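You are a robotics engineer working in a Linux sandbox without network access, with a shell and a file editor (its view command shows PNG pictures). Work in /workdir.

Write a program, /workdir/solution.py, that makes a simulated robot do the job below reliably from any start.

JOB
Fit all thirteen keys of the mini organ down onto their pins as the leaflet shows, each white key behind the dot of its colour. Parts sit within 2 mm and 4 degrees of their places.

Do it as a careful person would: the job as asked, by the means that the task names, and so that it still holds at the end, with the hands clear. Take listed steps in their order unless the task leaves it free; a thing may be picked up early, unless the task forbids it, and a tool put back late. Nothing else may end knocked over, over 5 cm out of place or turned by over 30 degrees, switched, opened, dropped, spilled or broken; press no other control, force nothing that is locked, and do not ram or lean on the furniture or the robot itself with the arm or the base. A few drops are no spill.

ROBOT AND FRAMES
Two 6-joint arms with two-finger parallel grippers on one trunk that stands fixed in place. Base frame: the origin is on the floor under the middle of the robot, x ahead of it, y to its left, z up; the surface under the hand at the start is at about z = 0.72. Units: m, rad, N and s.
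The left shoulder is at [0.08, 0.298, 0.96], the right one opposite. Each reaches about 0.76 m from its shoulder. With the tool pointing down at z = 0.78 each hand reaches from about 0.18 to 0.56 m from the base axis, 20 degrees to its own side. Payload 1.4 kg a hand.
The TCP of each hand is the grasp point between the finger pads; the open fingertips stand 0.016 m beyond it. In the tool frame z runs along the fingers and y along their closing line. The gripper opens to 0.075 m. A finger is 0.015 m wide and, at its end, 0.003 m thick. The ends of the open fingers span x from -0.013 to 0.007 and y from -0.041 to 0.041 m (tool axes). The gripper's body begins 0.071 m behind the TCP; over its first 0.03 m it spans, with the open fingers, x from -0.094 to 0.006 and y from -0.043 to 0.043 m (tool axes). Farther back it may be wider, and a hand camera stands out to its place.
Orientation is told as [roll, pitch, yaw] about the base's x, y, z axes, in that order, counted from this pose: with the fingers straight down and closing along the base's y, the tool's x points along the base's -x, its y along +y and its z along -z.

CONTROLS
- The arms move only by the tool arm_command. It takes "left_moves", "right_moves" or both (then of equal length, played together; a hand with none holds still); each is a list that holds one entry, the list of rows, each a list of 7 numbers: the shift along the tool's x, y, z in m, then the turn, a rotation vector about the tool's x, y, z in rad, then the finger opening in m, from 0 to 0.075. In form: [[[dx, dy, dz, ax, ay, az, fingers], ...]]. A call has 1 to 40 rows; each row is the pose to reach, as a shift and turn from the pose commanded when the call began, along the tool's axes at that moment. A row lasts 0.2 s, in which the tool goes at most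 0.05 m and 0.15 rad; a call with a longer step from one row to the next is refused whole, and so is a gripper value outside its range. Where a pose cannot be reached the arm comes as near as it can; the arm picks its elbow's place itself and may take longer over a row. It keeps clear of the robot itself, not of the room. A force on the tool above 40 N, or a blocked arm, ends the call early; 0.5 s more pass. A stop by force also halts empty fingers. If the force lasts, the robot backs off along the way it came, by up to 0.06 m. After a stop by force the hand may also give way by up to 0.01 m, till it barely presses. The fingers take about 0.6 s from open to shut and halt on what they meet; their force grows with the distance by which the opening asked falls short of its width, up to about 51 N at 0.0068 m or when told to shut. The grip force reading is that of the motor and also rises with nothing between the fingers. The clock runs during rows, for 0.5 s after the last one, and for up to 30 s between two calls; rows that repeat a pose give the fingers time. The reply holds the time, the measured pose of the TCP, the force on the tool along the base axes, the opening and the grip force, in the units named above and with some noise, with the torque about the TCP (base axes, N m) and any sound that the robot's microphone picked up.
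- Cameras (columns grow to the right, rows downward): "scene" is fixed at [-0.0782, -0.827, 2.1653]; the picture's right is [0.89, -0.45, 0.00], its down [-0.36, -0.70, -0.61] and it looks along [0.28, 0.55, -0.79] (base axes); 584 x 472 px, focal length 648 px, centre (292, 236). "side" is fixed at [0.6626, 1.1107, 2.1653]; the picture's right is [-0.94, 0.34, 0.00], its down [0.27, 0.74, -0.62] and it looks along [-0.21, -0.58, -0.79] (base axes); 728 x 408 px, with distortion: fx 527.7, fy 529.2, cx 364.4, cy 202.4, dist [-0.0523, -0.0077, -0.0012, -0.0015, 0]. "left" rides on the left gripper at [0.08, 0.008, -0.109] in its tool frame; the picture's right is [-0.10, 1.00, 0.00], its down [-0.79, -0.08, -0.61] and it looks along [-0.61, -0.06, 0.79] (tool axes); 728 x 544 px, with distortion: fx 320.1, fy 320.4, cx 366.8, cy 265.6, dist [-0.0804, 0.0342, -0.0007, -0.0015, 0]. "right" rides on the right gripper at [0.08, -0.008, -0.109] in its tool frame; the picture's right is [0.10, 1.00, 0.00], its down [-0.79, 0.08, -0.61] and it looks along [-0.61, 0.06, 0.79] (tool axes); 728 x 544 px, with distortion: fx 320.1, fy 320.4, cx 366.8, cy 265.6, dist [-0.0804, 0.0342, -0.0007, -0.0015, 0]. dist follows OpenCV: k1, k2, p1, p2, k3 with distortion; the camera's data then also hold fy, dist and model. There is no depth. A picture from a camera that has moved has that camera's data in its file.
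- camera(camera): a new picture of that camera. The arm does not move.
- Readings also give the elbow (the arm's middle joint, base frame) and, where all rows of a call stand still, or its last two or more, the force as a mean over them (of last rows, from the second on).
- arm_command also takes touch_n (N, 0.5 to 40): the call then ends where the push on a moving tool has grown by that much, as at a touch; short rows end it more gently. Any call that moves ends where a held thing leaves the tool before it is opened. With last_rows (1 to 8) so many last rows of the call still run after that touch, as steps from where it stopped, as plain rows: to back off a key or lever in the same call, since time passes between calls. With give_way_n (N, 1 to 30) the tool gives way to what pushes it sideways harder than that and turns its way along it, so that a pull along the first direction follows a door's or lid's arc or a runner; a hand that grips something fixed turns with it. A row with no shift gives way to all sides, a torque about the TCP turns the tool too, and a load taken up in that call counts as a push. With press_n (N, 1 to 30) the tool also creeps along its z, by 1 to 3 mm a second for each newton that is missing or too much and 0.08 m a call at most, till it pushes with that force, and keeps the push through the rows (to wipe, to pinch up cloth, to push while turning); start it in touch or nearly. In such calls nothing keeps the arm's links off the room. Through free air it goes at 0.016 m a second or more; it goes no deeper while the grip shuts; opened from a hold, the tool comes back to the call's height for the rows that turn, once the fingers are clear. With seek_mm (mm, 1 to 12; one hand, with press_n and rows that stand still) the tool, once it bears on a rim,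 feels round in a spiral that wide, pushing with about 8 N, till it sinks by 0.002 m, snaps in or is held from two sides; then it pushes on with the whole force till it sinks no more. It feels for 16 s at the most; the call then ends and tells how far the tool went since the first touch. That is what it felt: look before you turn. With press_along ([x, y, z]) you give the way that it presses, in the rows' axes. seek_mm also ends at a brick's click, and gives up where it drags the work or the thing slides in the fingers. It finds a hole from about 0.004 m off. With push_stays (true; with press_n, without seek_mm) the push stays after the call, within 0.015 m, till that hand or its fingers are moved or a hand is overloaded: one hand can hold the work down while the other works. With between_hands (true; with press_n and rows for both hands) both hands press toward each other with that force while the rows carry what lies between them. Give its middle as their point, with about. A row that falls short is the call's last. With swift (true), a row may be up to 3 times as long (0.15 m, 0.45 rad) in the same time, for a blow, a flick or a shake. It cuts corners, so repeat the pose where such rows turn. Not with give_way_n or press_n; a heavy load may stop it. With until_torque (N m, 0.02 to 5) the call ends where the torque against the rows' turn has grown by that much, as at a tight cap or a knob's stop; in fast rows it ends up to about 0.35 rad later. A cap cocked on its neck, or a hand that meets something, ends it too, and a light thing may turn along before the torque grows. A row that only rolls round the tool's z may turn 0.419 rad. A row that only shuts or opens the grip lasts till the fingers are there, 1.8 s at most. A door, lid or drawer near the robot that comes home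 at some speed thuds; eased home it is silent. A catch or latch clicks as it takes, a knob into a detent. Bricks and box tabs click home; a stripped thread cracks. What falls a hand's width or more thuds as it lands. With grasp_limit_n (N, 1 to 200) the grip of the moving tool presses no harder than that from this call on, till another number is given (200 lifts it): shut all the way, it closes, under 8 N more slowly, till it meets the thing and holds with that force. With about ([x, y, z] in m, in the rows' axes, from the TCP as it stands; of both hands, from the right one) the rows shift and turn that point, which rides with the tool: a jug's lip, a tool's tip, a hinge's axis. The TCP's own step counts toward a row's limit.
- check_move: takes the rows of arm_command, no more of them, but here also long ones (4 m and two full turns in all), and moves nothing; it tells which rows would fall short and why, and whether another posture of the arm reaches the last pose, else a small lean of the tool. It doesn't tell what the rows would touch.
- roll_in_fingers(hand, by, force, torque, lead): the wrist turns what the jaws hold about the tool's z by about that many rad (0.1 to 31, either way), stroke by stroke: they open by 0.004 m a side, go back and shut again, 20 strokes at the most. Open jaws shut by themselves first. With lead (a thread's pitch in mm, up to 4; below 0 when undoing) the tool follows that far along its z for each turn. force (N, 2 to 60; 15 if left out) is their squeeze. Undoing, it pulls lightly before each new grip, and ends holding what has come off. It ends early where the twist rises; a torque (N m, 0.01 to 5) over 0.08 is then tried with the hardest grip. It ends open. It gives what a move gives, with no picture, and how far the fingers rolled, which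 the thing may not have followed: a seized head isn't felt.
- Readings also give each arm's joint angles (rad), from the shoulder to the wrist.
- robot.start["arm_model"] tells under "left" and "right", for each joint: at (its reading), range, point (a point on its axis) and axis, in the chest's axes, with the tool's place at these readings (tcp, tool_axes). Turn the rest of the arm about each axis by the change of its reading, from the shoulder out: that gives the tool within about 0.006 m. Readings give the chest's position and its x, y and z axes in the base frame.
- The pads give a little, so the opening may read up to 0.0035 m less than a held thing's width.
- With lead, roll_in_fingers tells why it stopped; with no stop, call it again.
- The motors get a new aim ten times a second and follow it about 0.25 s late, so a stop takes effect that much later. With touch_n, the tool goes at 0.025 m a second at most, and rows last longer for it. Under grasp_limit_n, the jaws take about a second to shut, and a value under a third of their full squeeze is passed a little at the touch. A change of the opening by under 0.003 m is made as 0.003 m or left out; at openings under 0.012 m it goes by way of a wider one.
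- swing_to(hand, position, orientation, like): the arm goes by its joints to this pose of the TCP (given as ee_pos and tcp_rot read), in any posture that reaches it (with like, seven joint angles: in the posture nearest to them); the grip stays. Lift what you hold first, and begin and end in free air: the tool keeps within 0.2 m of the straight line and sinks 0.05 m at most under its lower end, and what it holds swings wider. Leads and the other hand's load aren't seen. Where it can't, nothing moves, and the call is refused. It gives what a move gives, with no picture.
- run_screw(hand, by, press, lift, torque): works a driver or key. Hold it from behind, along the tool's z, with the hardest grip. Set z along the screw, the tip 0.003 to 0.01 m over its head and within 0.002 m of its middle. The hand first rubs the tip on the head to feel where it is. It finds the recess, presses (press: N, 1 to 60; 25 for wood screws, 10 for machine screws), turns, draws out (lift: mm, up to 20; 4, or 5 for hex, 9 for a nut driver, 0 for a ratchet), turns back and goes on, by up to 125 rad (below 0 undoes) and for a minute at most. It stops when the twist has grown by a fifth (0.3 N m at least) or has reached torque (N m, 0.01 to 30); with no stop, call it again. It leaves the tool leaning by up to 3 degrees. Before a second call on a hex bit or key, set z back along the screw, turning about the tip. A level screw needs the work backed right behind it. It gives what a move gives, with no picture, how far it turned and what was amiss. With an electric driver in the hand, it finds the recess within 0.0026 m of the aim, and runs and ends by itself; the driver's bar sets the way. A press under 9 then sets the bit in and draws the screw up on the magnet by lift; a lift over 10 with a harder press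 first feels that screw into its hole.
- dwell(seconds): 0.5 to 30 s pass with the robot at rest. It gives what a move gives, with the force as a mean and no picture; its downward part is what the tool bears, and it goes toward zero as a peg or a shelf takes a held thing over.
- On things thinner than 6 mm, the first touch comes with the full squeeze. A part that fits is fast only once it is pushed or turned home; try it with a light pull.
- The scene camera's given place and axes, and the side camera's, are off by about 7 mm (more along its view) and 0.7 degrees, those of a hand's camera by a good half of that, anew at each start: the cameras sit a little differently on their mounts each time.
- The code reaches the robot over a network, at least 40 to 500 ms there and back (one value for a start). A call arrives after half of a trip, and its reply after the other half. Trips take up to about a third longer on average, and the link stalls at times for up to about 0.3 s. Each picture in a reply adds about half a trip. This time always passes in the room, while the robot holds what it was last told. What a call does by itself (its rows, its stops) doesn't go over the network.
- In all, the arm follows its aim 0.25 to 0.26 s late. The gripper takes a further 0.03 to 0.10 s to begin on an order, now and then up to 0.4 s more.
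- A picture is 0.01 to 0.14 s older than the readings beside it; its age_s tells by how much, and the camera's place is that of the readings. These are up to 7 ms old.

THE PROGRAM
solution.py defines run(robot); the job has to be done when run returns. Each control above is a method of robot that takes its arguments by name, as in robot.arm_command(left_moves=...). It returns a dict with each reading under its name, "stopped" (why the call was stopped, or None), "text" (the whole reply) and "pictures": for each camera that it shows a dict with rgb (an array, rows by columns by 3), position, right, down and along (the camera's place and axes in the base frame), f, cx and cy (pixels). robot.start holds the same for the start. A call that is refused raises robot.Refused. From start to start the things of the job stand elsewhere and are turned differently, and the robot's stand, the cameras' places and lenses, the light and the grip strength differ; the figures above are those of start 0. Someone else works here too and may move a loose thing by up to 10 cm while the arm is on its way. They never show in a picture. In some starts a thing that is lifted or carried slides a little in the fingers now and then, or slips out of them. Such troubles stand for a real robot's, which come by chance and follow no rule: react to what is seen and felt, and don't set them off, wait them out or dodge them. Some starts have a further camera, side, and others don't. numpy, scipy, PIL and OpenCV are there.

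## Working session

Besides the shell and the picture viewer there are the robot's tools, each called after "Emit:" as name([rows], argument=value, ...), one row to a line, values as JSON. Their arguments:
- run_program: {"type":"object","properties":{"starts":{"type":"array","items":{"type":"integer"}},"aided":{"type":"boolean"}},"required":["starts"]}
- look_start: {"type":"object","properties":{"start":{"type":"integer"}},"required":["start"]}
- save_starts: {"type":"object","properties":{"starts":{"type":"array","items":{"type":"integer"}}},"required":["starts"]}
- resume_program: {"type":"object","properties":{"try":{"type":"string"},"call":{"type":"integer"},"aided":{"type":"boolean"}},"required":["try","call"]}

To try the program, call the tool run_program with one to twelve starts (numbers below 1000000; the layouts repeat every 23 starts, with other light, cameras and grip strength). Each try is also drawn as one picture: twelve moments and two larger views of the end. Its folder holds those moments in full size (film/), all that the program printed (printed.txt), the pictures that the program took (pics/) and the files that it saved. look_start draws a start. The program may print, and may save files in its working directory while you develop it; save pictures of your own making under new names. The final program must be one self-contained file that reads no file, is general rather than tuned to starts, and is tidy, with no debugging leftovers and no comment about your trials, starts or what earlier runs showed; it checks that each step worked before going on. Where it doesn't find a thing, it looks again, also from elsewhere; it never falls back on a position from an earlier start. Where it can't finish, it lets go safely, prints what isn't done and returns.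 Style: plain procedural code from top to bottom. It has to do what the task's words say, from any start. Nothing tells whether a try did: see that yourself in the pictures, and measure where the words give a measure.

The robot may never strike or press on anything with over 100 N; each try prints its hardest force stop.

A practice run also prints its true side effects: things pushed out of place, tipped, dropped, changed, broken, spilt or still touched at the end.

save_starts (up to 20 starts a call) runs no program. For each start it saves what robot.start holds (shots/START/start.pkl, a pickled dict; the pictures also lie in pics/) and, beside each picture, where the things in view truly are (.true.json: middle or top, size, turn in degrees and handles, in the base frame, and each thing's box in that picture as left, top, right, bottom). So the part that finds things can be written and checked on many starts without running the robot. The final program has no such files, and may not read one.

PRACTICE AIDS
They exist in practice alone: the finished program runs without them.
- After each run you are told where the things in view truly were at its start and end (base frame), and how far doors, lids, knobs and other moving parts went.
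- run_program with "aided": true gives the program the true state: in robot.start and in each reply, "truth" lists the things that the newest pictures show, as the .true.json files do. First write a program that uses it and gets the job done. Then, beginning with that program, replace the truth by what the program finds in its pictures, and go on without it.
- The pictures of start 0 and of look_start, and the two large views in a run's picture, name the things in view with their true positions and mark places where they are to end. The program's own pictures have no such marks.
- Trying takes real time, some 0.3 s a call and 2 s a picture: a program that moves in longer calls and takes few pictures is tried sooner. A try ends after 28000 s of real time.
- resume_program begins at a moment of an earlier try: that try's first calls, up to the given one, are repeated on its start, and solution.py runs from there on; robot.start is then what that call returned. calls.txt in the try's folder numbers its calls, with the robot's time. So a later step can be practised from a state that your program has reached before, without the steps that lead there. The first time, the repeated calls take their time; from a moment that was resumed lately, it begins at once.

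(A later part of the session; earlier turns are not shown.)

```bash
cd /workdir && cat runs/019_start8/log.txt
```

```text
[1]       move [-0.74 -3.41 -0.39] inno [-10.46   3.24  -1.15   0.14   2.82 -12.96] slack [-1. -1. -1.  1.  1. -1.] 
[2]       move [-1.7   0.57 -0.28] inno [ 1.17 -8.87  9.19 -3.15  2.53 -2.97] slack [-1. -1.  1. -1. -1. -1.] 
[7]       move [-0.82 -0.02  0.26] inno [-0.37 -1.02  0.42  1.83 -4.04 -4.65] slack [ 1.  1. -1.  1. -1.  1.] 
[8] cal left 0.85 281 [ 0.    0.    9.8  -0.95 -1.8  -0.01]
[9]       move [-0.34  0.87  0.95] inno [-2.38 -4.82  4.01 -0.67 -3.44 -4.25] slack [ 1.  1. -1.  1. -1.  1.] 
[10] cal left 0.81 287 [ 3.13 -2.    0.13 -0.07  0.09  0.13]
[11]       move [ 3.58 -0.48  0.69] inno [ -3.43  14.12 -29.66  12.49   0.23  -2.17] slack [-1.  1. -1.  1. -1. -1.] 
[12] cal left 0.73 255 [-3.36  0.86 -1.88 -0.26  0.14 -0.11]
[13]       move [-0.75 -0.89  0.63] inno [ 4.24  2.52 -6.46  6.72  5.89 10.29] slack [ 1. -1.  1. -1. -1. -1.] 
[14] cal left 0.83 262 [-4.16 -2.41  0.85 -0.31 -0.12 -0.01]
[15]       move [ 0.15 -1.27 -2.4 ] inno [ 3.42  3.97  2.96 -6.64  1.81  4.76] slack [-1.  1. -1.  1. -1. -1.] 
[16] cal left 0.75 234 [-1.16  5.09 -2.    0.09 -0.06  0.08]
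[17]       move [ 1.07  0.44 -0.91] inno [-1.17  2.55  0.85 -4.32  3.11  0.37] slack [ 1.  1.  1. -1.  1.  1.] 
[18] cal left 0.85 285 [-1.75  1.24 -0.34 -0.22 -0.1  -0.11]
[19]       move [-0.74 -0.73  1.68] inno [-0.61 -4.18 -3.05  6.41 -6.55  1.72] slack [ 1. -1.  1. -1.  1. -1.] 
[20] cal left 0.82 292 [-0.38 -0.89  0.6  -0.1  -0.07 -0.12]
[21]       move [ 1.99 -0.23  2.73] inno [-7.42 -0.1  -9.26  5.69 -8.2  -6.66] slack [-1. -1.  1. -1. -1. -1.] 
[22] cal left 0.79 261 [ 0.84  0.88 -0.45  0.14 -0.19  0.12]
[23]       move [-2.29  0.79 -1.39] inno [ 1.51 -5.63 15.97 -8.14 -0.39  1.19] slack [ 1.  1. -1.  1.  1. -1.] 
[24] cal left 0.76 264 [-0.69  0.11  0.05 -0.06  0.09 -0.05]
[25]       move [-0.27  0.39 -1.11] inno [ 0.44  4.13 -2.17  2.55  1.86  1.2 ] slack [ 0.38 -1.   -1.    1.    1.   -1.  ] 
[26]       move [-0.85  3.51  1.59] inno [-10.3   -2.16  -4.55   3.54   3.53 -12.87] slack [-1. -1. -1.  1.  1. -1.] 
[27]       move [-0.76  1.19  0.91] inno [ 8.33 -1.27 -1.75  2.19 11.26  7.  ] slack [ 1. -1.  1. -1.  1.  1.] 
[32]       move [-0.17  0.82 -0.99] inno [ 2.92  3.02 -0.03 -0.78  1.82  3.57] slack [ 1.  1. -1.  1. -1.  1.] 
[33] cal right 0.84 278 [31.41 23.53 -0.5   0.71 -2.77  2.1 ]
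[34]       move [ 0.99 -0.41  1.6 ] inno [ -2.85   7.57 -19.52  13.15  -2.35  -6.51] slack [ 1.  1. -1.  1.  1.  1.] 
[35] cal right 0.86 306 [ 4.81  4.01  3.5   0.74 -0.25  0.08]
[36]       move [1.89 0.19 3.33] inno [ -0.54   1.95 -17.44  11.35   5.7    4.72] slack [-1.  1. -1. -1. -1. -1.] 
[37] cal right 0.85 298 [-1.13  0.48 -0.88  0.1   0.    0.01]
[38]       move [-1.06 -0.19 -2.27] inno [-0.15 -2.11 13.31 -8.3  -4.7  -3.82] slack [ 1. -1.  1. -1. -1. -1.] 
[39] cal right 0.79 242 [-2.75  6.51 -0.35  0.48 -0.07  0.1 ]
[40]       move [ 0.89 -0.67 -1.58] inno [ -3.03  -5.9   17.28 -14.86  -1.79   1.27] slack [-1.  1. -1.  1. -1. -1.] 
[41] cal right 0.79 251 [-1.09  0.53  1.44  0.13 -0.24 -0.03]
[42]       move [-1.31  0.26 -0.24] inno [ 2.63 -1.11  2.23  0.45  0.28  2.59] slack [1. 1. 1. 1. 1. 1.] 
[43] cal right 0.85 293 [ 2.03  2.97  1.04  0.06 -0.07 -0.04]
[44]       move [-1.21 -0.59 -0.9 ] inno [ 0.39  1.21  0.27  4.24 -2.65  3.41] slack [ 1.  1.  1. -1.  1. -1.] 
[45] cal right 0.86 304 [ 0.24 -0.09  1.03 -0.15 -0.15 -0.21]
[46]       move [-0.31  2.26  0.32] inno [11.61  2.05  0.52 -8.97 12.99  0.59] slack [-1. -1.  1. -1. -1. -1.] 
[47] cal right 0.80 263 [ 0.22  0.62  1.68  0.03 -0.1   0.04]
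[48]       move [-2.91  1.72 -1.61] inno [ 2.09  0.27  5.9  -4.59 -0.37 -2.92] slack [ 1.  1. -1.  1.  1. -1.] 
[49] cal right 0.82 286 [-1.72  1.2  -0.45 -0.06  0.02  0.24]
[50]       move [ 1.14  1.08 -0.87] inno [ -0.52   9.91 -11.61   4.42  -1.37  -3.08] slack [-1. -1.  1. -1. -1. -1.] 
[51] survey right [ 0.24 -0.03] yel1.38 gre1.40 blu1.66 pin1.59 bla1.57 sha1.52 sha1.66 sha1.48 sha1.36
[52]       move [ 0.25  0.6  -0.01] inno [-0.57  2.54 -4.    2.15 -3.07  4.12] slack [-1.  1. -1.  1.  1. -1.] 
[53] survey right [ 0.46 -0.2 ] ora1.65 yel1.38 gre1.40 blu1.66 pin1.59 bla1.57 sha1.52 sha1.66 sha1.48 sha1.36
[54]       move [-0.95 -2.82  2.53] inno [ -6.86 -11.34   3.49   6.66   3.15  -3.5 ] slack [ 1. -1.  1. -1. -1.  1.] 
[55] survey right [ 0.26 -0.21] ora1.65 yel1.38 gre1.46 blu1.66 pin1.59 bla1.57 sha1.52 sha1.66 sha1.49 sha1.36 sha1.39
[56]       move [ 1.7  -2.24  0.7 ] inno [ -7.86  10.84 -13.44   4.96  -2.19  -6.58] slack [-1. -1. -1.  1. -1. -1.] 
[57]       move [-2.59 -2.37 -2.29] inno [  9.08   2.26   7.8  -10.69  -4.34   6.59] slack [ 1.  1. -1. -1. -1.  1.] 
[58] survey left [0.24 0.11] red1.65 ora1.65 yel1.38 gre1.46 blu1.66 pur1.49 pin1.59 bla1.64 sha1.52 sha1.66 sha1.59 sha1.46 sha1.39
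[59]       move [-0.57  2.28 -1.85] inno [ -6.1  -15.99  34.2  -25.92  -3.05  -6.32] slack [-1.  1. -1.  1.  1. -1.] 
[60] survey left [0.46 0.28] red1.65 ora1.65 yel1.56 gre1.46 blu1.66 pur1.62 pin1.59 bla1.64 sha1.52 sha1.66 sha1.59 sha1.46 sha1.39
[61]       move [ 1.14 -1.49  1.51] inno [ 5.58  1.02 -8.13  6.09  0.59  6.31] slack [-1. -1.  1. -1.  1. -1.] 
[62] survey left [0.26 0.29] red1.67 ora1.65 yel1.56 gre1.46 blu1.66 pur1.62 pin1.59 bla1.64 sha1.52 sha1.66 sha1.59 sha1.46 sha1.39
[62] STATE red-dot key 123s
[62] ===== red-dot key left [0. 0. 0.] -0.011 None
[63]       move [ 0.64 -0.82 -0.47] inno [ 1.43  3.61 -2.41 -1.11 -1.24  6.12] slack [-1.  1.  1. -1. -1. -1.] 
[64]       move [-0.69  0.68 -1.07] inno [-0.67  8.95 -3.96  3.35  2.18 -3.05] slack [-1.  1.  1. -1.  1. -1.] 
[65] resight red-dot key True 1.00 111 [0.12 0.49 0.61 0.01 0.2  0.09]
[66]       move [-1.28 -0.02  0.11] inno [ 2.4  -2.65  3.99  0.15 -1.05 -1.72] slack [-0.2   1.    1.   -1.    0.77  1.  ] 
[67] resight red-dot key True 0.95 106 [-0.22 -0.21  0.29  0.01  0.04 -0.04]
[68]       move [-1.56 -0.3   1.01] inno [-0.57 -2.37 -0.71  9.09 -0.52  6.12] slack [ 1.  1.  1. -1.  1.  1.] 
[69]       move [-0.31  0.21  0.02] inno [-0.82  5.66 -7.27  9.5  -0.05 -1.14] slack [ 1.  1.  1. -1.  1. -1.] 
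[69] at grip [-0.47  0.1  -0.05 -0.12  0.44 -0.02]
[70] shut F [0.4, 0.4, 2.3] gap 11.8
[71]       move [1.63 0.73 0.56] inno [-1.25 -3.76 -0.02 -3.84  0.46 -7.2 ] slack [-1. -1. -1.  1.  1. -1.] 
[72]       move [ 0.69 -0.57 -0.59] inno [ 0.3  -2.07  4.95 -9.37 -1.27 -1.93] slack [ 1.  1. -1.  1. -1.  1.] 
[73]       move [-0.23  0.19 -0.26] inno [-2.58 -3.12  6.02 -5.52  0.59  1.23] slack [ 1.  1.  1. -1.  1.  1.] 
[74] held 0.86 64 [-0.52 -0.12 -0.02  0.01  0.6   0.06]
[74] frame 0.71 201 [-0.55  0.86 -0.3  -0.03 -0.04  0.07]
[74]     key at [-0.23 -0.96 40.2  -0.    0.62  0.06] asked 40.0 F [1.2, -1.6, 0.0] gap 11.8
[75]       move [-0.07 -0.78 -0.26] inno [ 1.82  4.95 -6.89  5.69 -0.4   0.11] slack [ 1.    1.    1.   -1.    1.    0.84] 
[76] held 0.86 64 [-0.04 -0.03 -0.08 -0.01  0.13 -0.03]
[76] frame 0.74 202 [-0.24 -0.24  0.17  0.01 -0.02 -0.06]
[76]     key at [-0.59 -0.49 25.4   0.13  0.42 -0.06] asked 26.0 F [-0.7, 0.6, -0.7] gap 11.8
[77]       move [ 0.78 -0.7   1.01] inno [-0.67 -4.61  2.36 -3.97  0.    2.47] slack [-0.06  1.    1.   -1.    1.    1.  ] T
[78] held 0.85 63 [-0.01  0.02 -0.03 -0.02  0.02  0.07]
[78] frame 0.74 198 [-0.3   0.19 -0.17 -0.01  0.02 -0.02]
[78]     key at [ 0.35 -0.71 20.11 -0.11 -0.26  0.13] asked 18.9 F [0.2, 1.1, 0.4] gap 11.8
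[79]       move [-0.75  0.65  0.32] inno [ 0.23  1.87 -3.78  8.31  2.1   2.63] slack [-0.59  1.    1.   -1.    0.63 -0.6 ] T
[80] held 0.92 68 [ 0.02 -0.02  0.01 -0.01 -0.06  0.03]
[80] frame 0.74 193 [-0.12 -0.1   0.17  0.04  0.02 -0.01]
[80]     key at [-1.03  0.45 13.6   0.12  0.2   0.16] asked 13.6 F [-3.0, 1.6, 0.3] gap 11.8
[81]       move [ 0.73 -0.21  3.08] inno [ 0.72 -4.06 -7.21 11.37 -0.08  0.09] slack [ 0.83  1.    1.   -1.   -0.54 -0.62] T
[82] held 0.93 69 [ 0.02 -0.01 -0.01 -0.   -0.08  0.04]
[82] frame 0.75 192 [ 0.22  0.12 -0.11 -0.05 -0.03  0.05]
[82]     key at [-0.06 -0.22 10.33  0.11  0.   -0.08] asked 7.1 F [-0.8, 0.1, 1.0] gap 11.8
[83]       move [-1.11  0.12  0.63] inno [-0.5  -2.66  2.65  2.35 -2.57  2.95] slack [-0.73  1.    1.   -1.   -1.    0.71] T
[84] held 0.96 71 [ 0.07 -0.01  0.01 -0.   -0.11  0.03]
[84] frame 0.75 194 [-0.26  0.03  0.21 -0.03  0.04 -0.03]
[84]     key at [-0.77  0.06  6.43 -0.01 -0.05  0.19] asked 6.0 F [-3.0, 1.7, 0.6] gap 11.8
[86]       move [1.33 1.63 0.62] inno [-3.91 -0.06 -2.99  2.61  2.53 -3.75] slack [ 1. -1.  1. -1.  1.  1.] 
[88]       move [-0.08 -1.15  1.39] inno [ 2.99 -2.9  -1.82  3.34  0.41  1.08] slack [ 1.  1.  1. -1. -1.  1.] 
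[89]       move [ 0.4  -0.12  5.63] inno [ -1.3  -10.9   -7.93  19.83  -1.67   0.23] slack [-1.    1.    1.   -1.   -1.   -0.39] T
[90] frame 0.75 191 [ 0.01 -0.18 -0.5   0.01 -0.03 -0.05]
[90] pressed [0.62 0.02 0.39] F [-1.1, -0.7, 3.4] gap 0.0
[91]       move [ 2.18 -0.84  3.47] inno [ -0.71  -0.6  -14.96  13.55  -0.13   0.97] slack [-1. -1. -1.  1. -1. -1.] 
[91] STATE orange-dot key 160s
[91] ===== orange-dot key right [ 0.   -0.25  0.  ] -0.011 None
[92]       move [-0.44  1.82  0.23] inno [-3.82 -0.32  0.02  4.69  0.05 -1.58] slack [-1. -1. -1.  1. -1. -1.] 
[93]       move [-1.4  -0.41 -3.51] inno [  0.84 -13.68  26.18 -21.14   2.02   3.33] slack [-1. -1. -1.  1.  1. -1.] 
[94]       move [ 0.22  1.98 -0.75] inno [ 3.32  6.31 -8.13  3.19 -0.9   1.44] slack [ 1.  1. -1. -1.  1.  1.] 
[95]       move [0.39 1.18 0.67] inno [ 4.16 -0.62 -1.73 -0.55  2.64 -0.95] slack [-1.  1.  1. -1.  1. -1.] 
[96] resight orange-dot key True 1.00 114 [ 0.65 -1.32  0.37 -0.03  0.01 -0.19]
[97]       move [-1.86 -0.01  0.28] inno [ 1.3  -3.53  5.15  1.77 -0.26  3.35] slack [-1.  1.  1. -1. -1.  1.] 
[98] resight orange-dot key True 1.00 114 [-0.23  0.65  0.02 -0.01 -0.03  0.05]
[99]       move [-2.06 -0.54 -0.02] inno [-0.12 -4.29  8.16 -0.96 -4.38 -3.05] slack [ 0.16  1.    1.   -1.   -1.   -1.  ] 
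[100]       move [1.12 1.66 0.29] inno [ 2.81  0.12 -1.33 -4.68  1.56  1.06] slack [ 1.  1. -1. -1.  1.  1.] 
[100] at grip [ 1.45  1.49  0.36  0.03 -0.35  0.08]
[101] shut F [-0.2, 0.7, 0.3] gap 13.0
[102]       move [-1.47 -0.34 -2.3 ] inno [ 1.36  3.17  3.94 -1.67  0.62 -1.04] slack [-1.   -1.   -1.    1.    0.13 -1.  ] 
[103]       move [2.98 2.63 0.16] inno [ -1.39  37.63 -74.88  34.83   0.2    2.91] slack [ 1.  1. -1.  1.  1.  1.] 
[104]       move [-1.08 -0.74 -2.54] inno [  1.9   11.57 -13.11  11.21   3.48   2.96] slack [ 1.  -1.   1.  -1.   0.7 -1. ] 
[105] held 0.86 68 [-0.83  0.06  0.77 -0.01  0.73 -0.05]
[105] frame 0.85 289 [ 3.01 -0.98  1.2   0.13 -0.17 -0.08]
[105]     key at [-4.87  0.16 36.13 -0.66  1.06 -0.04] asked 40.0 F [3.1, 3.3, -0.3] gap 13.0
[106]       move [-0.96 -0.23  0.62] inno [  0.57 -14.26  25.75 -15.61  -2.45  -1.39] slack [-0.59  1.    1.   -1.    1.   -0.59] 
[107] held 0.91 72 [ 0.06 -0.02 -0.   -0.01 -0.04 -0.04]
[107] frame 0.82 278 [-1.36 -0.19 -0.61 -0.    0.04  0.07]
[107]     key at [ 0.03 -0.83 26.6   0.13 -0.09 -0.08] asked 26.0 F [0.8, 2.9, 0.4] gap 13.0
[108]       move [ 0.39 -1.36  1.34] inno [ -1.68 -10.35  15.1   -6.22   1.68   0.92] slack [ 1.    1.    1.   -1.    1.    0.92] T
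[109] held 0.94 74 [ 0.09  0.02 -0.08  0.01 -0.03 -0.  ]
[109] frame 0.81 278 [-0.04  0.11  0.13 -0.    0.02 -0.01]
[109]     key at [-0.22 -1.6  21.17 -0.01 -0.12 -0.15] asked 20.1 F [-0.3, -0.1, 0.6] gap 13.0
[110]       move [ 0.19 -0.74 -1.31] inno [-0.58 -1.44  8.08 -6.58  1.29 -2.09] slack [ 1.    1.    1.   -1.   -0.95  0.15] T
[111] held 0.92 73 [ 0.06 -0.   -0.08  0.01 -0.06  0.  ]
[111] frame 0.85 283 [-0.33  0.41  0.08  0.03  0.04  0.06]
[111]     key at [-0.25 -1.15 12.93 -0.07 -0.09  0.02] asked 14.7 F [0.1, 1.7, 1.1] gap 13.0
[112]       move [-0.34 -0.24  0.47] inno [-2.78 -2.71  3.57 -0.74 -4.37 -1.6 ] slack [ 1.    1.    1.   -1.   -0.95  1.  ] T
[113] held 0.96 76 [ 0.03  0.   -0.02  0.02 -0.02 -0.01]
[113] frame 0.82 275 [ 0.41 -0.32 -0.45  0.01 -0.   -0.09]
[113]     key at [-1.14 -0.07  6.92  0.1   0.09  0.12] asked 6.4 F [-0.8, -1.2, -0.3] gap 13.0
[115]       move [ 0.53 -0.73  2.34] inno [ -1.09 -11.91  14.34  -6.99   1.23  -3.28] slack [-1. -1. -1.  1.  1.  1.] 
[117]       move [ 1.88 -0.97  1.24] inno [-3.46 -6.91  8.94 -6.4   1.66  1.15] slack [ 1.  1.  1. -1.  1.  1.] 
[118]       move [ 0.38 -1.04  6.07] inno [ -1.93 -16.85   9.25   3.78  -0.89  -6.58] slack [ 1.    1.    1.   -1.   -1.   -0.66] T
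[119] frame 0.84 302 [-0.41  0.46 -0.47  0.05  0.06  0.06]
[119] pressed [ 0.87 -1.53  0.25] F [-0.5, -0.9, 3.3] gap 0.0
[120]       move [-0.24 -1.23 -4.74] inno [-2.5   9.69 -0.4  -2.15 -3.48 -4.35] slack [-0.89 -1.   -1.    1.   -1.   -1.  ] 
[120] STATE yellow-dot key 191s
[120] ===== yellow-dot key left [0. 0. 0.] -0.011 None
[121]       move [-0.69 -0.94 -1.19] inno [  0.28 -16.62  36.83 -21.86   1.27   1.77] slack [-1. -1. -1.  1. -1. -1.] 
[122]       move [ 1.64  0.21 -1.88] inno [ 1.45  9.03 -1.14 -4.43 -1.56  0.71] slack [-1.  1. -1.  1.  1. -1.] 
[123]       move [-0.7  -3.78 -2.03] inno [  6.89  -2.36  12.18 -13.19  -4.25   3.17] slack [ 1.  1. -1.  1. -1.  1.] 
[124]       move [ 0.02 -1.47  0.76] inno [ 3.11 -3.72  3.22 -2.48 -0.33  1.39] slack [-1.  1. -1.  1.  1. -1.] 
[125] resight yellow-dot key True 1.00 111 [ 0.11  0.69  0.72 -0.    0.13  0.08]
[126]       move [-2.07  0.75  0.78] inno [-1.7  -3.98  5.76  3.86 -1.1   0.22] slack [-1.  1.  1. -1.  1. -1.] 
[127] resight yellow-dot key True 0.94 104 [-0.43 -0.17  0.28 -0.01  0.01 -0.02]
[128]       move [-2.03  0.5   0.09] inno [-1.12  2.17 -2.47  9.86 -0.29  3.73] slack [ 1.    1.    1.   -1.    1.    0.05] 
[129]       move [0.17 0.42 0.77] inno [ -2.08   5.62 -13.19  13.07  -1.01  -1.77] slack [ 1.  1.  1. -1.  1. -1.] 
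[129] at grip [ 0.1   0.4   0.71 -0.02  0.32 -0.03]
[130] shut F [0.8, -0.2, -0.2] gap 11.8
[131]       move [ 2.21 -0.64  0.73] inno [ 2.27  1.35 -6.95 -1.37  0.58 -0.52] slack [-1. -1. -1.  1.  1. -1.] 
[132]       move [-1.25 -0.11  0.09] inno [ 1.25 -4.88  8.17 -4.1  -0.63  2.44] slack [ 1.   -1.    1.   -1.   -0.67  1.  ] 
[133]       move [-2.38  1.63  0.33] inno [  1.24 -10.    16.45  -5.37   2.83  -1.33] slack [-0.75  1.    1.   -1.    0.91 -1.  ] 
[134] held 0.92 68 [-0.76 -0.13  0.08  0.04  0.5   0.14]
[134] frame 0.83 378 [-0.22  0.75  0.6  -0.3  -0.06  0.16]
[134]     key at [-2.49  0.13 40.33  0.45  0.61 -0.28] asked 40.0 F [-0.6, -0.4, 0.4] gap 11.8
[135]       move [ 1.9  -0.49 -0.93] inno [-1.01  3.58 -3.19 -5.28 -0.46 -1.05] slack [-0.12  1.    1.   -1.   -1.    1.  ] 
[136] held 0.95 70 [ 0.03  0.    0.02  0.01 -0.06  0.05]
[136] frame 0.81 380 [-0.72 -0.89 -0.13 -0.09 -0.01 -0.07]
[136]     key at [ 2.36  0.16 25.21 -0.06 -0.29  0.14] asked 26.0 F [-0.7, -0.9, 1.0] gap 11.8
[137]       move [ 0.46  0.9  -0.23] inno [-2.72  2.08 -2.29  2.58  0.13  1.92] slack [ 1. -1.  1.  1. -1.  1.] 
[138] held 0.92 68 [-0.04  0.01  0.02  0.01  0.07  0.  ]
[138] frame 0.84 373 [ 0.44  0.22  0.58 -0.07  0.01  0.06]
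[138]     key at [-0.82  0.78 24.86  0.18  0.3   0.07] asked 26.0 F [1.8, -0.8, -0.7] gap 11.8
< truncated lines 166-302 >
... 1.84 -1.93  2.63 -2.18  2.09  1.33] slack [-1.  1.  1. -1. -1. -1.] 
[255] at grip [-0.04 -0.19  0.18 -0.   -0.15  0.01]
[256] shut F [-0.9, 0.4, 0.1] gap 10.4
[257]       move [0.35 1.07 0.35] inno [-2.37 -3.03  4.96 -0.73 -1.82 -2.29] slack [-1. -1. -1.  1. -1. -1.] 
[258]       move [-1.5  -0.92 -2.56] inno [  3.53   0.28  10.08 -10.98  -0.89   0.64] slack [-1. -1.  1. -1.  1. -1.] 
[259]       move [-0.46 -0.41  2.1 ] inno [  1.58 -12.29  12.25  -8.1    0.31  -0.49] slack [-1.  1.  1. -1.  1. -1.] 
[260] held 1.00 76 [-0.06 -0.01 -0.13 -0.01  0.32  0.04]
[260] frame 0.87 498 [-0.17 -1.33  0.34 -0.03 -0.   -0.05]
[260]     key at [-0.38  0.73 41.48 -0.27  0.01 -0.01] asked 40.0 F [0.4, -0.1, 0.6] gap 10.4
[261]       move [ 1.05 -0.59  0.2 ] inno [-2.08  2.35 -5.    1.03 -3.51  2.5 ] slack [ 1.    1.    1.   -1.    0.99  1.  ] 
[262] held 0.97 73 [-0.08 -0.01  0.16 -0.03  0.09  0.01]
[262] frame 0.87 482 [ 0.79  1.03  0.22  0.03 -0.01  0.12]
[262]     key at [-0.44 -1.61 25.91 -0.24  0.22  0.14] asked 26.0 F [0.1, 0.4, 0.3] gap 10.4
[263]       move [-0.19 -0.25 -0.45] inno [-0.1   0.23  1.62 -2.7  -2.11 -2.7 ] slack [ 0.77 -1.    1.   -1.    1.   -1.  ] 
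[264] held 1.00 75 [ 0.02 -0.02 -0.05 -0.03 -0.03  0.  ]
[264] frame 0.87 482 [ 0.42  0.37  0.58  0.   -0.    0.03]
[264]     key at [-1.1  -0.81 24.77 -0.13  0.06 -0.22] asked 26.0 F [-1.0, -0.6, -0.3] gap 10.4
[265]       move [-0.96  0.49 -0.24] inno [  0.49   7.42 -11.1   14.11  -0.3   -0.38] slack [-0.59  1.    1.   -1.    1.    1.  ] T
[266] held 1.00 75 [-0.03 -0.01  0.   -0.03  0.06  0.01]
[266] frame 0.87 487 [-1.05 -0.92 -0.52  0.01  0.01 -0.11]
[266]     key at [-0.87  1.44 18.43  0.28  0.62  0.04] asked 18.3 F [-1.1, 0.5, -1.0] gap 10.4
[267]       move [1.65 0.13 1.63] inno [-2.06  1.08 -9.35  7.64  1.28  0.1 ] slack [ 1.  1.  1. -1.  1.  1.] T
[268] held 0.99 74 [ 0.03 -0.01 -0.04 -0.03 -0.03  0.03]
[268] frame 0.85 475 [ 0.39  0.37 -0.18  0.01 -0.01  0.08]
[268]     key at [ 0.56 -0.24 13.36 -0.   -0.06  0.02] asked 11.9 F [-0.3, -0.5, 0.8] gap 10.4
[269]       move [-0.93  0.81  0.03] inno [ 0.26  2.7  -4.23  8.76  0.86  0.64] slack [ 1.    1.    1.   -1.   -0.09  1.  ] T
[270] held 1.00 75 [-0.   -0.01  0.04 -0.03 -0.03 -0.01]
[270] frame 0.85 471 [-0.1  -0.32  0.22  0.01  0.03 -0.  ]
[270]     key at [-1.03  0.74  6.19  0.25  0.28 -0.02] asked 6.9 F [-3.4, 3.4, 1.0] gap 10.4
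[272]       move [-0.31 -0.81  1.17] inno [ 2.32 -2.73 -0.41  1.48  0.95  0.64] slack [ 1. -1.  1. -1.  1.  1.] 
[274]       move [ 0.77 -1.03  0.49] inno [ 1.83 -1.83  0.49 -4.17  2.43  0.46] slack [-1.    1.    1.   -1.   -1.   -0.86] 
[275]       move [0.47 0.14 6.14] inno [ -1.85 -11.91  -5.25  15.89  -2.2   -2.42] slack [-1.  1.  1. -1. -1. -1.] T
[276] frame 0.86 489 [ 0.    0.41 -0.32  0.02 -0.03 -0.01]
[276] pressed [ 0.6  -0.34  0.19] F [0.4, 0.1, 2.8] gap 0.0
[277]       move [-0.72  1.14 -0.37] inno [-1.18 -1.08  3.79  0.45 -0.02 -0.04] slack [-1. -1. -1.  1. -1. -1.] 
[277] STATE purple-dot key 359s
[277] ===== purple-dot key left [0. 0. 0.] -0.011 None
[278]       move [2.17 0.18 0.88] inno [ -1.     3.61 -11.13   3.94  -0.17   3.59] slack [-1.  1. -1.  1.  1. -1.] 
[279]       move [ 1.21 -0.39  1.53] inno [  1.63   8.14 -20.33  17.41   1.59   0.16] slack [ 1.  1.  1. -1.  1. -1.] 
[280] resight purple-dot key True 0.99 113 [-0.4   0.09  0.35  0.01  0.12  0.05]
[281]       move [-0.07 -0.42 -0.15] inno [ 0.89  1.51 -1.93  1.71  0.37  4.55] slack [-1.    1.    1.   -1.    0.02  1.  ] 
[282] resight purple-dot key True 0.98 112 [-0.37  0.22  0.09  0.    0.02  0.02]
[283]       move [-0.49 -0.34  0.53] inno [ 1.06  0.26 -2.16  4.82  1.12  2.34] slack [-1.  1.  1. -1. -1. -1.] 
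[284]       move [ 0.5  -0.18  0.49] inno [ 0.71  3.91 -9.19  8.2   1.12  1.99] slack [-1.  1.  1. -1. -1. -1.] 
[284] at grip [ 0.47 -0.07  0.46  0.04  0.18  0.07]
[285] shut F [0.3, 0.3, 0.5] gap 10.4
[286]       move [-0.39  1.47 -2.18] inno [-5.45  0.29  8.28 -9.48 -5.49 -5.44] slack [-1.   -1.   -1.    1.   -0.95 -1.  ] 
[287]       move [ 0.24  1.07 -2.66] inno [ -1.23  -5.4   19.86 -20.58   0.53  -8.29] slack [ 1.  1. -1.  1.  1.  1.] 
[288]       move [-0.95  0.24 -1.95] inno [ 0.83  4.88 -0.19  0.21 -1.3  -2.  ] slack [ 1.    1.    1.   -1.   -0.07  1.  ] 
[289] held 0.95 71 [-0.19 -0.1  -0.04  0.05  0.59  0.06]
[289] frame 0.89 560 [ 0.8   0.19  0.42 -0.06  0.02  0.04]
[289]     key at [-2.3  -0.01 37.53  0.25  0.87 -0.18] asked 40.0 F [0.1, -0.2, 0.5] gap 10.4
[290]       move [-1.78 -0.36  0.59] inno [  3.55 -11.37  18.01 -11.66   0.96   0.39] slack [ 1.  1.  1. -1.  1.  1.] 
[291] held 0.97 73 [-0.04  0.02  0.15  0.02  0.04  0.02]
[291] frame 0.89 568 [-0.48 -0.65 -0.11  0.    0.01 -0.06]
[291]     key at [-1.9   0.13 26.73 -0.09 -0.14 -0.15] asked 26.0 F [0.2, -0.6, 0.4] gap 10.4
[292]       move [-1.02 -0.25  0.14] inno [ 2.78 -0.42  0.54  2.17 -0.22  2.11] slack [-0.96  1.    0.99 -1.    0.48  1.  ] 
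[293] held 0.99 74 [ 0.02  0.02 -0.01  0.02 -0.01  0.01]
[293] frame 0.90 574 [-0.13 -0.06 -0.12 -0.02  0.   -0.03]
[293]     key at [-1.5  -0.12 26.29  0.14  0.13  0.03] asked 26.0 F [-0.3, -0.1, 0.5] gap 10.4
[294]       move [-0.67 -0.26  0.75] inno [ 1.59 -3.05  2.52  0.26 -0.1   1.62] slack [-0.57  1.    1.   -1.   -0.87 -0.57] T
[295] held 0.99 74 [ 0.    0.01  0.02  0.02 -0.03  0.03]
[295] frame 0.88 559 [-0.08 -0.35  0.07 -0.02  0.02 -0.04]
[295]     key at [-1.06  0.08 20.09  0.06 -0.08  0.05] asked 19.8 F [0.6, 0.7, 0.6] gap 10.4
[296]       move [-0.12 -0.3   1.7 ] inno [ 0.09 -2.61 -2.02  4.6  -1.44  2.39] slack [-0.56  1.    1.   -1.   -1.   -0.56] T
[297] held 1.00 75 [-0.02  0.02  0.09  0.02 -0.01  0.03]
[297] frame 0.89 567 [-0.05  0.18  0.19 -0.06  0.    0.03]
[297]     key at [-0.7  -0.58 15.31 -0.01  0.05  0.07] asked 13.6 F [0.5, -0.4, 0.8] gap 10.4
[298]       move [-0.04 -0.6   1.2 ] inno [ 1.04  0.91 -6.52  7.15 -0.1   3.26] slack [-0.53  1.    1.   -1.    0.39 -0.53] T
[299] held 1.00 75 [ 0.01  0.01  0.12  0.03 -0.13  0.06]
[299] frame 0.87 546 [-0.17 -0.05 -0.1   0.06 -0.   -0.05]
[299]     key at [-0.44 -0.26  9.95  0.08  0.02  0.17] asked 8.8 F [0.0, 0.2, 0.7] gap 10.4
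[301]       move [-0.32  1.16  0.61] inno [-2.6   1.29 -4.23  8.57 -2.97 -2.99] slack [ 1. -1.  1. -1.  1.  1.] 
[303]       move [-0.8   0.06  0.46] inno [ 2.38 -1.93  1.36  1.96  2.48  0.51] slack [ 1.    1.    1.   -1.   -0.61 -1.  ] 
[304]       move [-0.98 -0.39  5.71] inno [  2.43 -11.99  -2.37  14.84   0.43   1.53] slack [-1.  1.  1. -1. -1. -1.] T
[305] frame 0.88 564 [ 0.51  0.8  -0.31  0.02 -0.05  0.08]
[305] pressed [-1.08 -1.02  0.16] F [-0.1, -0.3, 3.1] gap 0.0
[306]       move [-1.36  0.55  0.45] inno [ 3.43 -4.59  6.5  -0.06  0.77  2.61] slack [-1. -1. -1.  1. -1. -1.] 
[306] STATE pink-dot key 389s
[306] ===== pink-dot key right [0. 0. 0.] -0.011 None
[307]       move [-0.76 -0.06 -1.95] inno [ 1.39 -0.47  8.68 -8.28 -0.18 -0.94] slack [-1. -1. -1.  1. -1. -1.] 
[308]       move [-1.57 -0.38 -0.65] inno [-0.21 -5.79  8.55 -2.83  1.98  6.2 ] slack [-1.  1. -1.  1.  1. -1.] 
[309]       move [2.36 0.92 3.69] inno [  0.31  -3.22 -11.78   9.04   1.32   6.38] slack [ 1.  1. -1. -1. -1.  1.] 
[310]       move [-0.35  0.24  1.36] inno [-4.76 -0.62 -4.23  7.32 -2.55 -4.44] slack [ 0.65  1.    1.   -1.   -1.   -1.  ] 
[311] resight pink-dot key True 1.00 111 [ 0.88 -2.13  1.01  0.01  0.16 -0.03]
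[312]       move [-1.52  0.09  0.19] inno [ 1.26 -4.24  7.36 -2.16  0.05 -0.03] slack [-1.    1.    1.   -1.   -0.53  1.  ] 
[313] resight pink-dot key True 1.00 111 [ 0.33  0.16 -0.1  -0.01 -0.03  0.02]
[314]       move [-0.06  0.27  1.84] inno [ 1.44 -5.22  0.98  2.8   0.63  2.39] slack [-1.    1.   -1.   -1.    0.36  1.  ] 
[315]       move [-1.64 -0.97 -1.73] inno [-1.38  1.14  6.99 -4.68 -0.89 -1.4 ] slack [-1.    1.    1.   -1.   -0.02 -1.  ] 
[316]       move [0.82 0.03 1.35] inno [-0.38 -1.72 -3.46  3.69  0.01 -1.43] slack [ 1. -1. -1.  1.  1.  1.] 
[317]       move [ 0.76  0.32 -0.59] inno [ 0.14  0.66  0.66 -4.72  0.52  3.07] slack [ 1.    1.    1.   -1.    0.98  1.  ] 
[317] at grip [ 0.86  0.21 -0.55  0.   -0.2  -0.17]
[318] shut F [-1.0, -0.5, 0.5] gap 11.8
[319]       move [ 1.04 -1.57 -0.22] inno [-3.3   2.64 -3.65  1.14  1.58 -5.29] slack [-1. -1. -1.  1.  1. -1.] 
[320]       move [-2.55  0.12 -1.46] inno [ 3.29 -3.09 12.29 -5.95 -0.97  1.79] slack [ 1.  1. -1.  1. -1.  1.] 
[321]       move [0.1  1.23 0.86] inno [ 3.38  2.12 -7.95  5.03  2.09 -0.29] slack [-1.    1.    1.   -1.    0.93 -1.  ] 
[322] held 0.97 70 [-0.26  0.14  0.21 -0.06  0.08  0.02]
[322] frame 0.90 613 [-0.01 -1.46 -0.17  0.24  0.11 -0.07]
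[322]     key at [-0.22  2.81 41.12 -0.44 -0.12  0.27] asked 40.0 F [1.2, 1.2, -0.9] gap 11.8
[323]       move [-0.3   1.19  0.94] inno [ 3.3   2.97 -9.45  7.76  0.21 -1.81] slack [-0.15  1.    1.   -1.   -1.   -0.15] 
[324] held 1.00 72 [-0.1  -0.04  0.22 -0.02  0.14  0.03]
[324] frame 0.90 613 [-0.87  0.95  0.28  0.07 -0.01  0.14]
[324]     key at [ 0.78 -0.14 27.09 -0.03  0.12  0.05] asked 26.0 F [-1.2, -1.1, -0.4] gap 11.8
[325]       move [-0.46 -1.65 -3.12] inno [-4.16  7.77 -0.24  0.41  0.68 -0.17] slack [ 1.    1.    1.   -1.    0.65  1.  ] 
[326] held 0.99 71 [-0.1  -0.03  0.19 -0.02  0.13  0.  ]
[326] frame 0.89 613 [ 0.15 -0.27 -0.1  -0.02  0.02 -0.08]
[326]     key at [-1.19 -1.55 22.49 -0.25  0.41 -0.06] asked 26.0 F [-0.8, -1.9, -0.6] gap 11.8
[327]       move [2.17 0.55 1.1 ] inno [-1.48 -0.15 -5.48 -0.29  1.53  0.48] slack [ 1.  1.  1. -1.  1.  1.] T
[328] held 1.00 72 [-0.01 -0.01 -0.   -0.02 -0.03 -0.01]
[328] frame 0.89 584 [ 0.49 -0.13 -0.1   0.02 -0.03 -0.03]
[328]     key at [ 1.32  0.67 17.32  0.06 -0.32 -0.06] asked 16.0 F [0.0, -0.8, -0.2] gap 11.8
[329]       move [ 0.28 -0.07  1.31] inno [-1.64  1.96 -8.82  9.63 -0.4  -2.31] slack [ 1.    1.    1.   -1.   -1.   -0.13] T
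[330] held 1.00 72 [ 0.06 -0.02 -0.07 -0.02 -0.06 -0.03]
[330] frame 0.91 611 [ 0.   -0.32  0.21 -0.06  0.05 -0.05]
[330]     key at [-0.23  0.17 11.81 -0.04 -0.02  0.06] asked 10.8 F [-1.7, -1.2, -0.1] gap 11.8
[331]       move [ 0.24 -0.12  1.9 ] inno [-0.61 -6.69  4.03 -0.89  1.11 -1.24] slack [ 1.  1.  1. -1. -1.  1.] T
[332] held 1.00 72 [ 0.   -0.    0.02 -0.03  0.   -0.01]
[332] frame 0.89 573 [ 0.5   0.14 -0.44  0.03 -0.08  0.  ]
[332]     key at [-0.61 -0.12  8.49 -0.03 -0.13  0.05] asked 6.0 F [0.0, -0.8, 0.2] gap 11.8
[334]       move [1.28 0.23 1.1 ] inno [-2.76  2.29 -8.64  5.91 -3.27 -0.86] slack [ 1. -1.  1. -1.  1.  1.] 
[336]       move [-0.1   1.43  2.69] inno [  3.22 -11.07   8.16  -6.48   1.67   1.13] slack [ 1.  1.  1. -1. -1.  1.] 
[337]       move [0.69 0.74 6.03] inno [ -2.38 -13.68  -0.36   7.73  -5.82   0.22] slack [-1.    1.    1.   -1.   -1.   -0.52] T
[338] frame 0.90 626 [-0.21 -0.26 -0.54 -0.05 -0.03  0.08]
[338] pressed [1.21 0.8  0.14] F [-0.5, -0.4, 1.7] gap 0.0
[339]       move [ 0.9   1.   -0.96] inno [  0.4   11.95 -17.33  10.08  -0.37  -0.13] slack [-1. -1. -1.  1. -1. -1.] 
[339] STATE black-dot key 424s
[339] ===== black-dot key left [0. 0. 0.] -0.011 None
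[340]       move [-0.63 -0.46 -1.47] inno [-0.85 -2.87 11.14 -8.72 -2.26  0.16] slack [-1. -1. -1.  1. -1. -1.] 
[341]       move [ 0.49 -0.51 -0.29] inno [ 0.04  1.52 -0.47 -1.9   2.38  1.31] slack [-1. -1. -1.  1.  1. -1.] 
[342]       move [ 0.81  0.09 -0.26] inno [-8.48  2.76 -0.78 -2.7  -7.27 -3.2 ] slack [ 1.  1.  1. -1. -1.  1.] 
[343]       move [ 0.98 -0.17 -0.4 ] inno [-3.65  6.13 -4.2  -0.48 -2.66 -0.39] slack [ 1.  1.  1. -1.  1.  1.] 
[344] resight black-dot key True 0.99 107 [ 0.1  -0.15  0.52 -0.01  0.46  0.03]
[345]       move [-1.05 -0.77  0.3 ] inno [ 6.11 -1.25  0.15  2.73  0.07 -0.36] slack [ 1.    1.    1.   -1.   -1.    0.32] 
[346] resight black-dot key True 0.81 87 [-0.71 -0.15  0.56 -0.01  0.09 -0.1 ]
[347]       move [-0.39 -0.52  0.56] inno [ 3.59 -2.65 -0.18  3.17  1.21  4.15] slack [-1.  1.  1. -1. -1.  1.] 
[348]       move [-1.08 -0.42  5.72] inno [  2.53 -28.38   1.4   25.51  -0.06   6.09] slack [-1.  1.  1. -1. -1. -1.] 
[349]       move [-1.22 -0.05  5.15] inno [  4.39 -25.15   0.93  24.57   1.31   4.95] slack [-1.    1.   -1.   -1.   -0.89 -1.  ] 
[350]       move [-1.14 -0.08  5.15] inno [  4.23 -24.93   0.58  24.69   1.25   4.79] slack [-1.  1. -1. -1. -1. -1.] 
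[351]       move [-1.14 -0.08  5.15] inno [  4.23 -24.93   0.58  24.69   1.25   4.79] slack [-1.  1. -1. -1. -1. -1.] 
[352]       move [ 0.01 -0.41  4.84] inno [  1.54 -21.6   -2.76  23.37   0.78   4.1 ] slack [-1.  1. -1. -1. -1. -1.] 
[352] at grip [-0.06 -0.38  4.86  0.01 -0.07  0.15]
[353] shut F [-1.3, 0.0, -0.5] gap 0.0
[354] TROUBLE the fingers missed the black-dot key
[355]       move [-1.3   0.04  3.93] inno [  2.49 -17.03  -2.23  17.39   0.85   2.28] slack [-1.   -1.   -1.    1.   -0.85 -1.  ] 
[356]       move [-4.54  0.59  3.6 ] inno [  3.33 -18.93   9.35  10.52   1.73   3.89] slack [-1.  1. -1.  1. -1. -1.] 
[357] survey left [0.26 0.21] bla1.61 sha1.45 sha1.43 sha1.45 sha1.42 sha1.35
[357] ===== black-dot key left [0. 0. 0.] -0.011 None
[358]       move [ 3.08 -0.09  0.77] inno [-5.03  1.51 -7.28  0.02 -0.33 -5.41] slack [ 1. -1.  1. -1.  1.  1.] 
[359]       move [-1.35  0.34 -1.21] inno [ 0.82  1.7   5.45 -5.34 -0.73 -1.44] slack [ 1.  1.  1. -1.  1.  1.] 
[360] resight black-dot key True 0.94 101 [ 0.15 -0.08  0.15 -0.04  0.4  -0.06]
[361]       move [ 1.14 -1.27 -0.62] inno [ 8.24  7.85 -7.16  1.16  1.72  9.58] slack [-1.    1.    1.   -1.   -1.   -0.37] 
[362] resight black-dot key True 0.94 101 [-0.32 -0.05  0.35  0.    0.02  0.03]
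[363]       move [ 0.99 -1.   -1.08] inno [ 3.27 10.5  -7.61  0.44  0.92  6.85] slack [-1.  1.  1. -1. -1. -1.] 
[364]       move [ 0.84 -0.67  5.45] inno [  3.34 -18.93 -10.62  32.46   2.29   6.91] slack [-1.  1.  1. -1. -1. -1.] 
[365]       move [ 0.76 -0.64  5.45] inno [  3.51 -19.17 -10.23  32.31   2.3    7.07] slack [-1.  1.  1. -1. -1. -1.] 
[366]       move [-0.14 -0.04  5.39] inno [  0.65 -19.87  -7.81  32.39   1.25   3.25] slack [-1.  1.  1. -1. -1. -1.] 
[367]       move [-1.15  0.2   4.84] inno [  0.83 -18.56  -4.88  29.92   0.32   3.45] slack [-1.  1.  1. -1. -1. -1.] 
[368]       move [-1.17  0.26  4.84] inno [  0.45 -18.66  -4.72  29.86   0.31   3.06] slack [-1.  1.  1. -1. -1. -1.] 
[368] at grip [-1.25  0.49  4.77  0.2   0.31  0.16]
[369] shut F [-0.8, -0.2, 3.2] gap 21.1
[370] STOP stopped in row 2 (left hand): the held thing left the tool; the commanded pose is now the measured one
[370] TROUBLE the left arm was stopped: stopped in row 2 (left hand): the held thing left the tool; the commanded pose is now the measured one
[372]       move [ 0.87  0.06 -1.33] inno [-0.18  5.78  0.24 -6.33  1.46 -1.88] slack [-1.   -1.   -1.    1.    0.14 -1.  ] 
[374]       move [ 0.    1.76 -0.14] inno [-5.48  7.22 -5.72  3.73  1.55 -3.1 ] slack [-1.  1. -1.  1.  1. -1.] 
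[375]       move [0.92 0.26 0.63] inno [-3.12 -3.03 -0.58 -2.46 -6.76 -0.68] slack [-1.   -1.   -0.12  1.   -1.   -1.  ] 
[375] END 6 seated 454s
```

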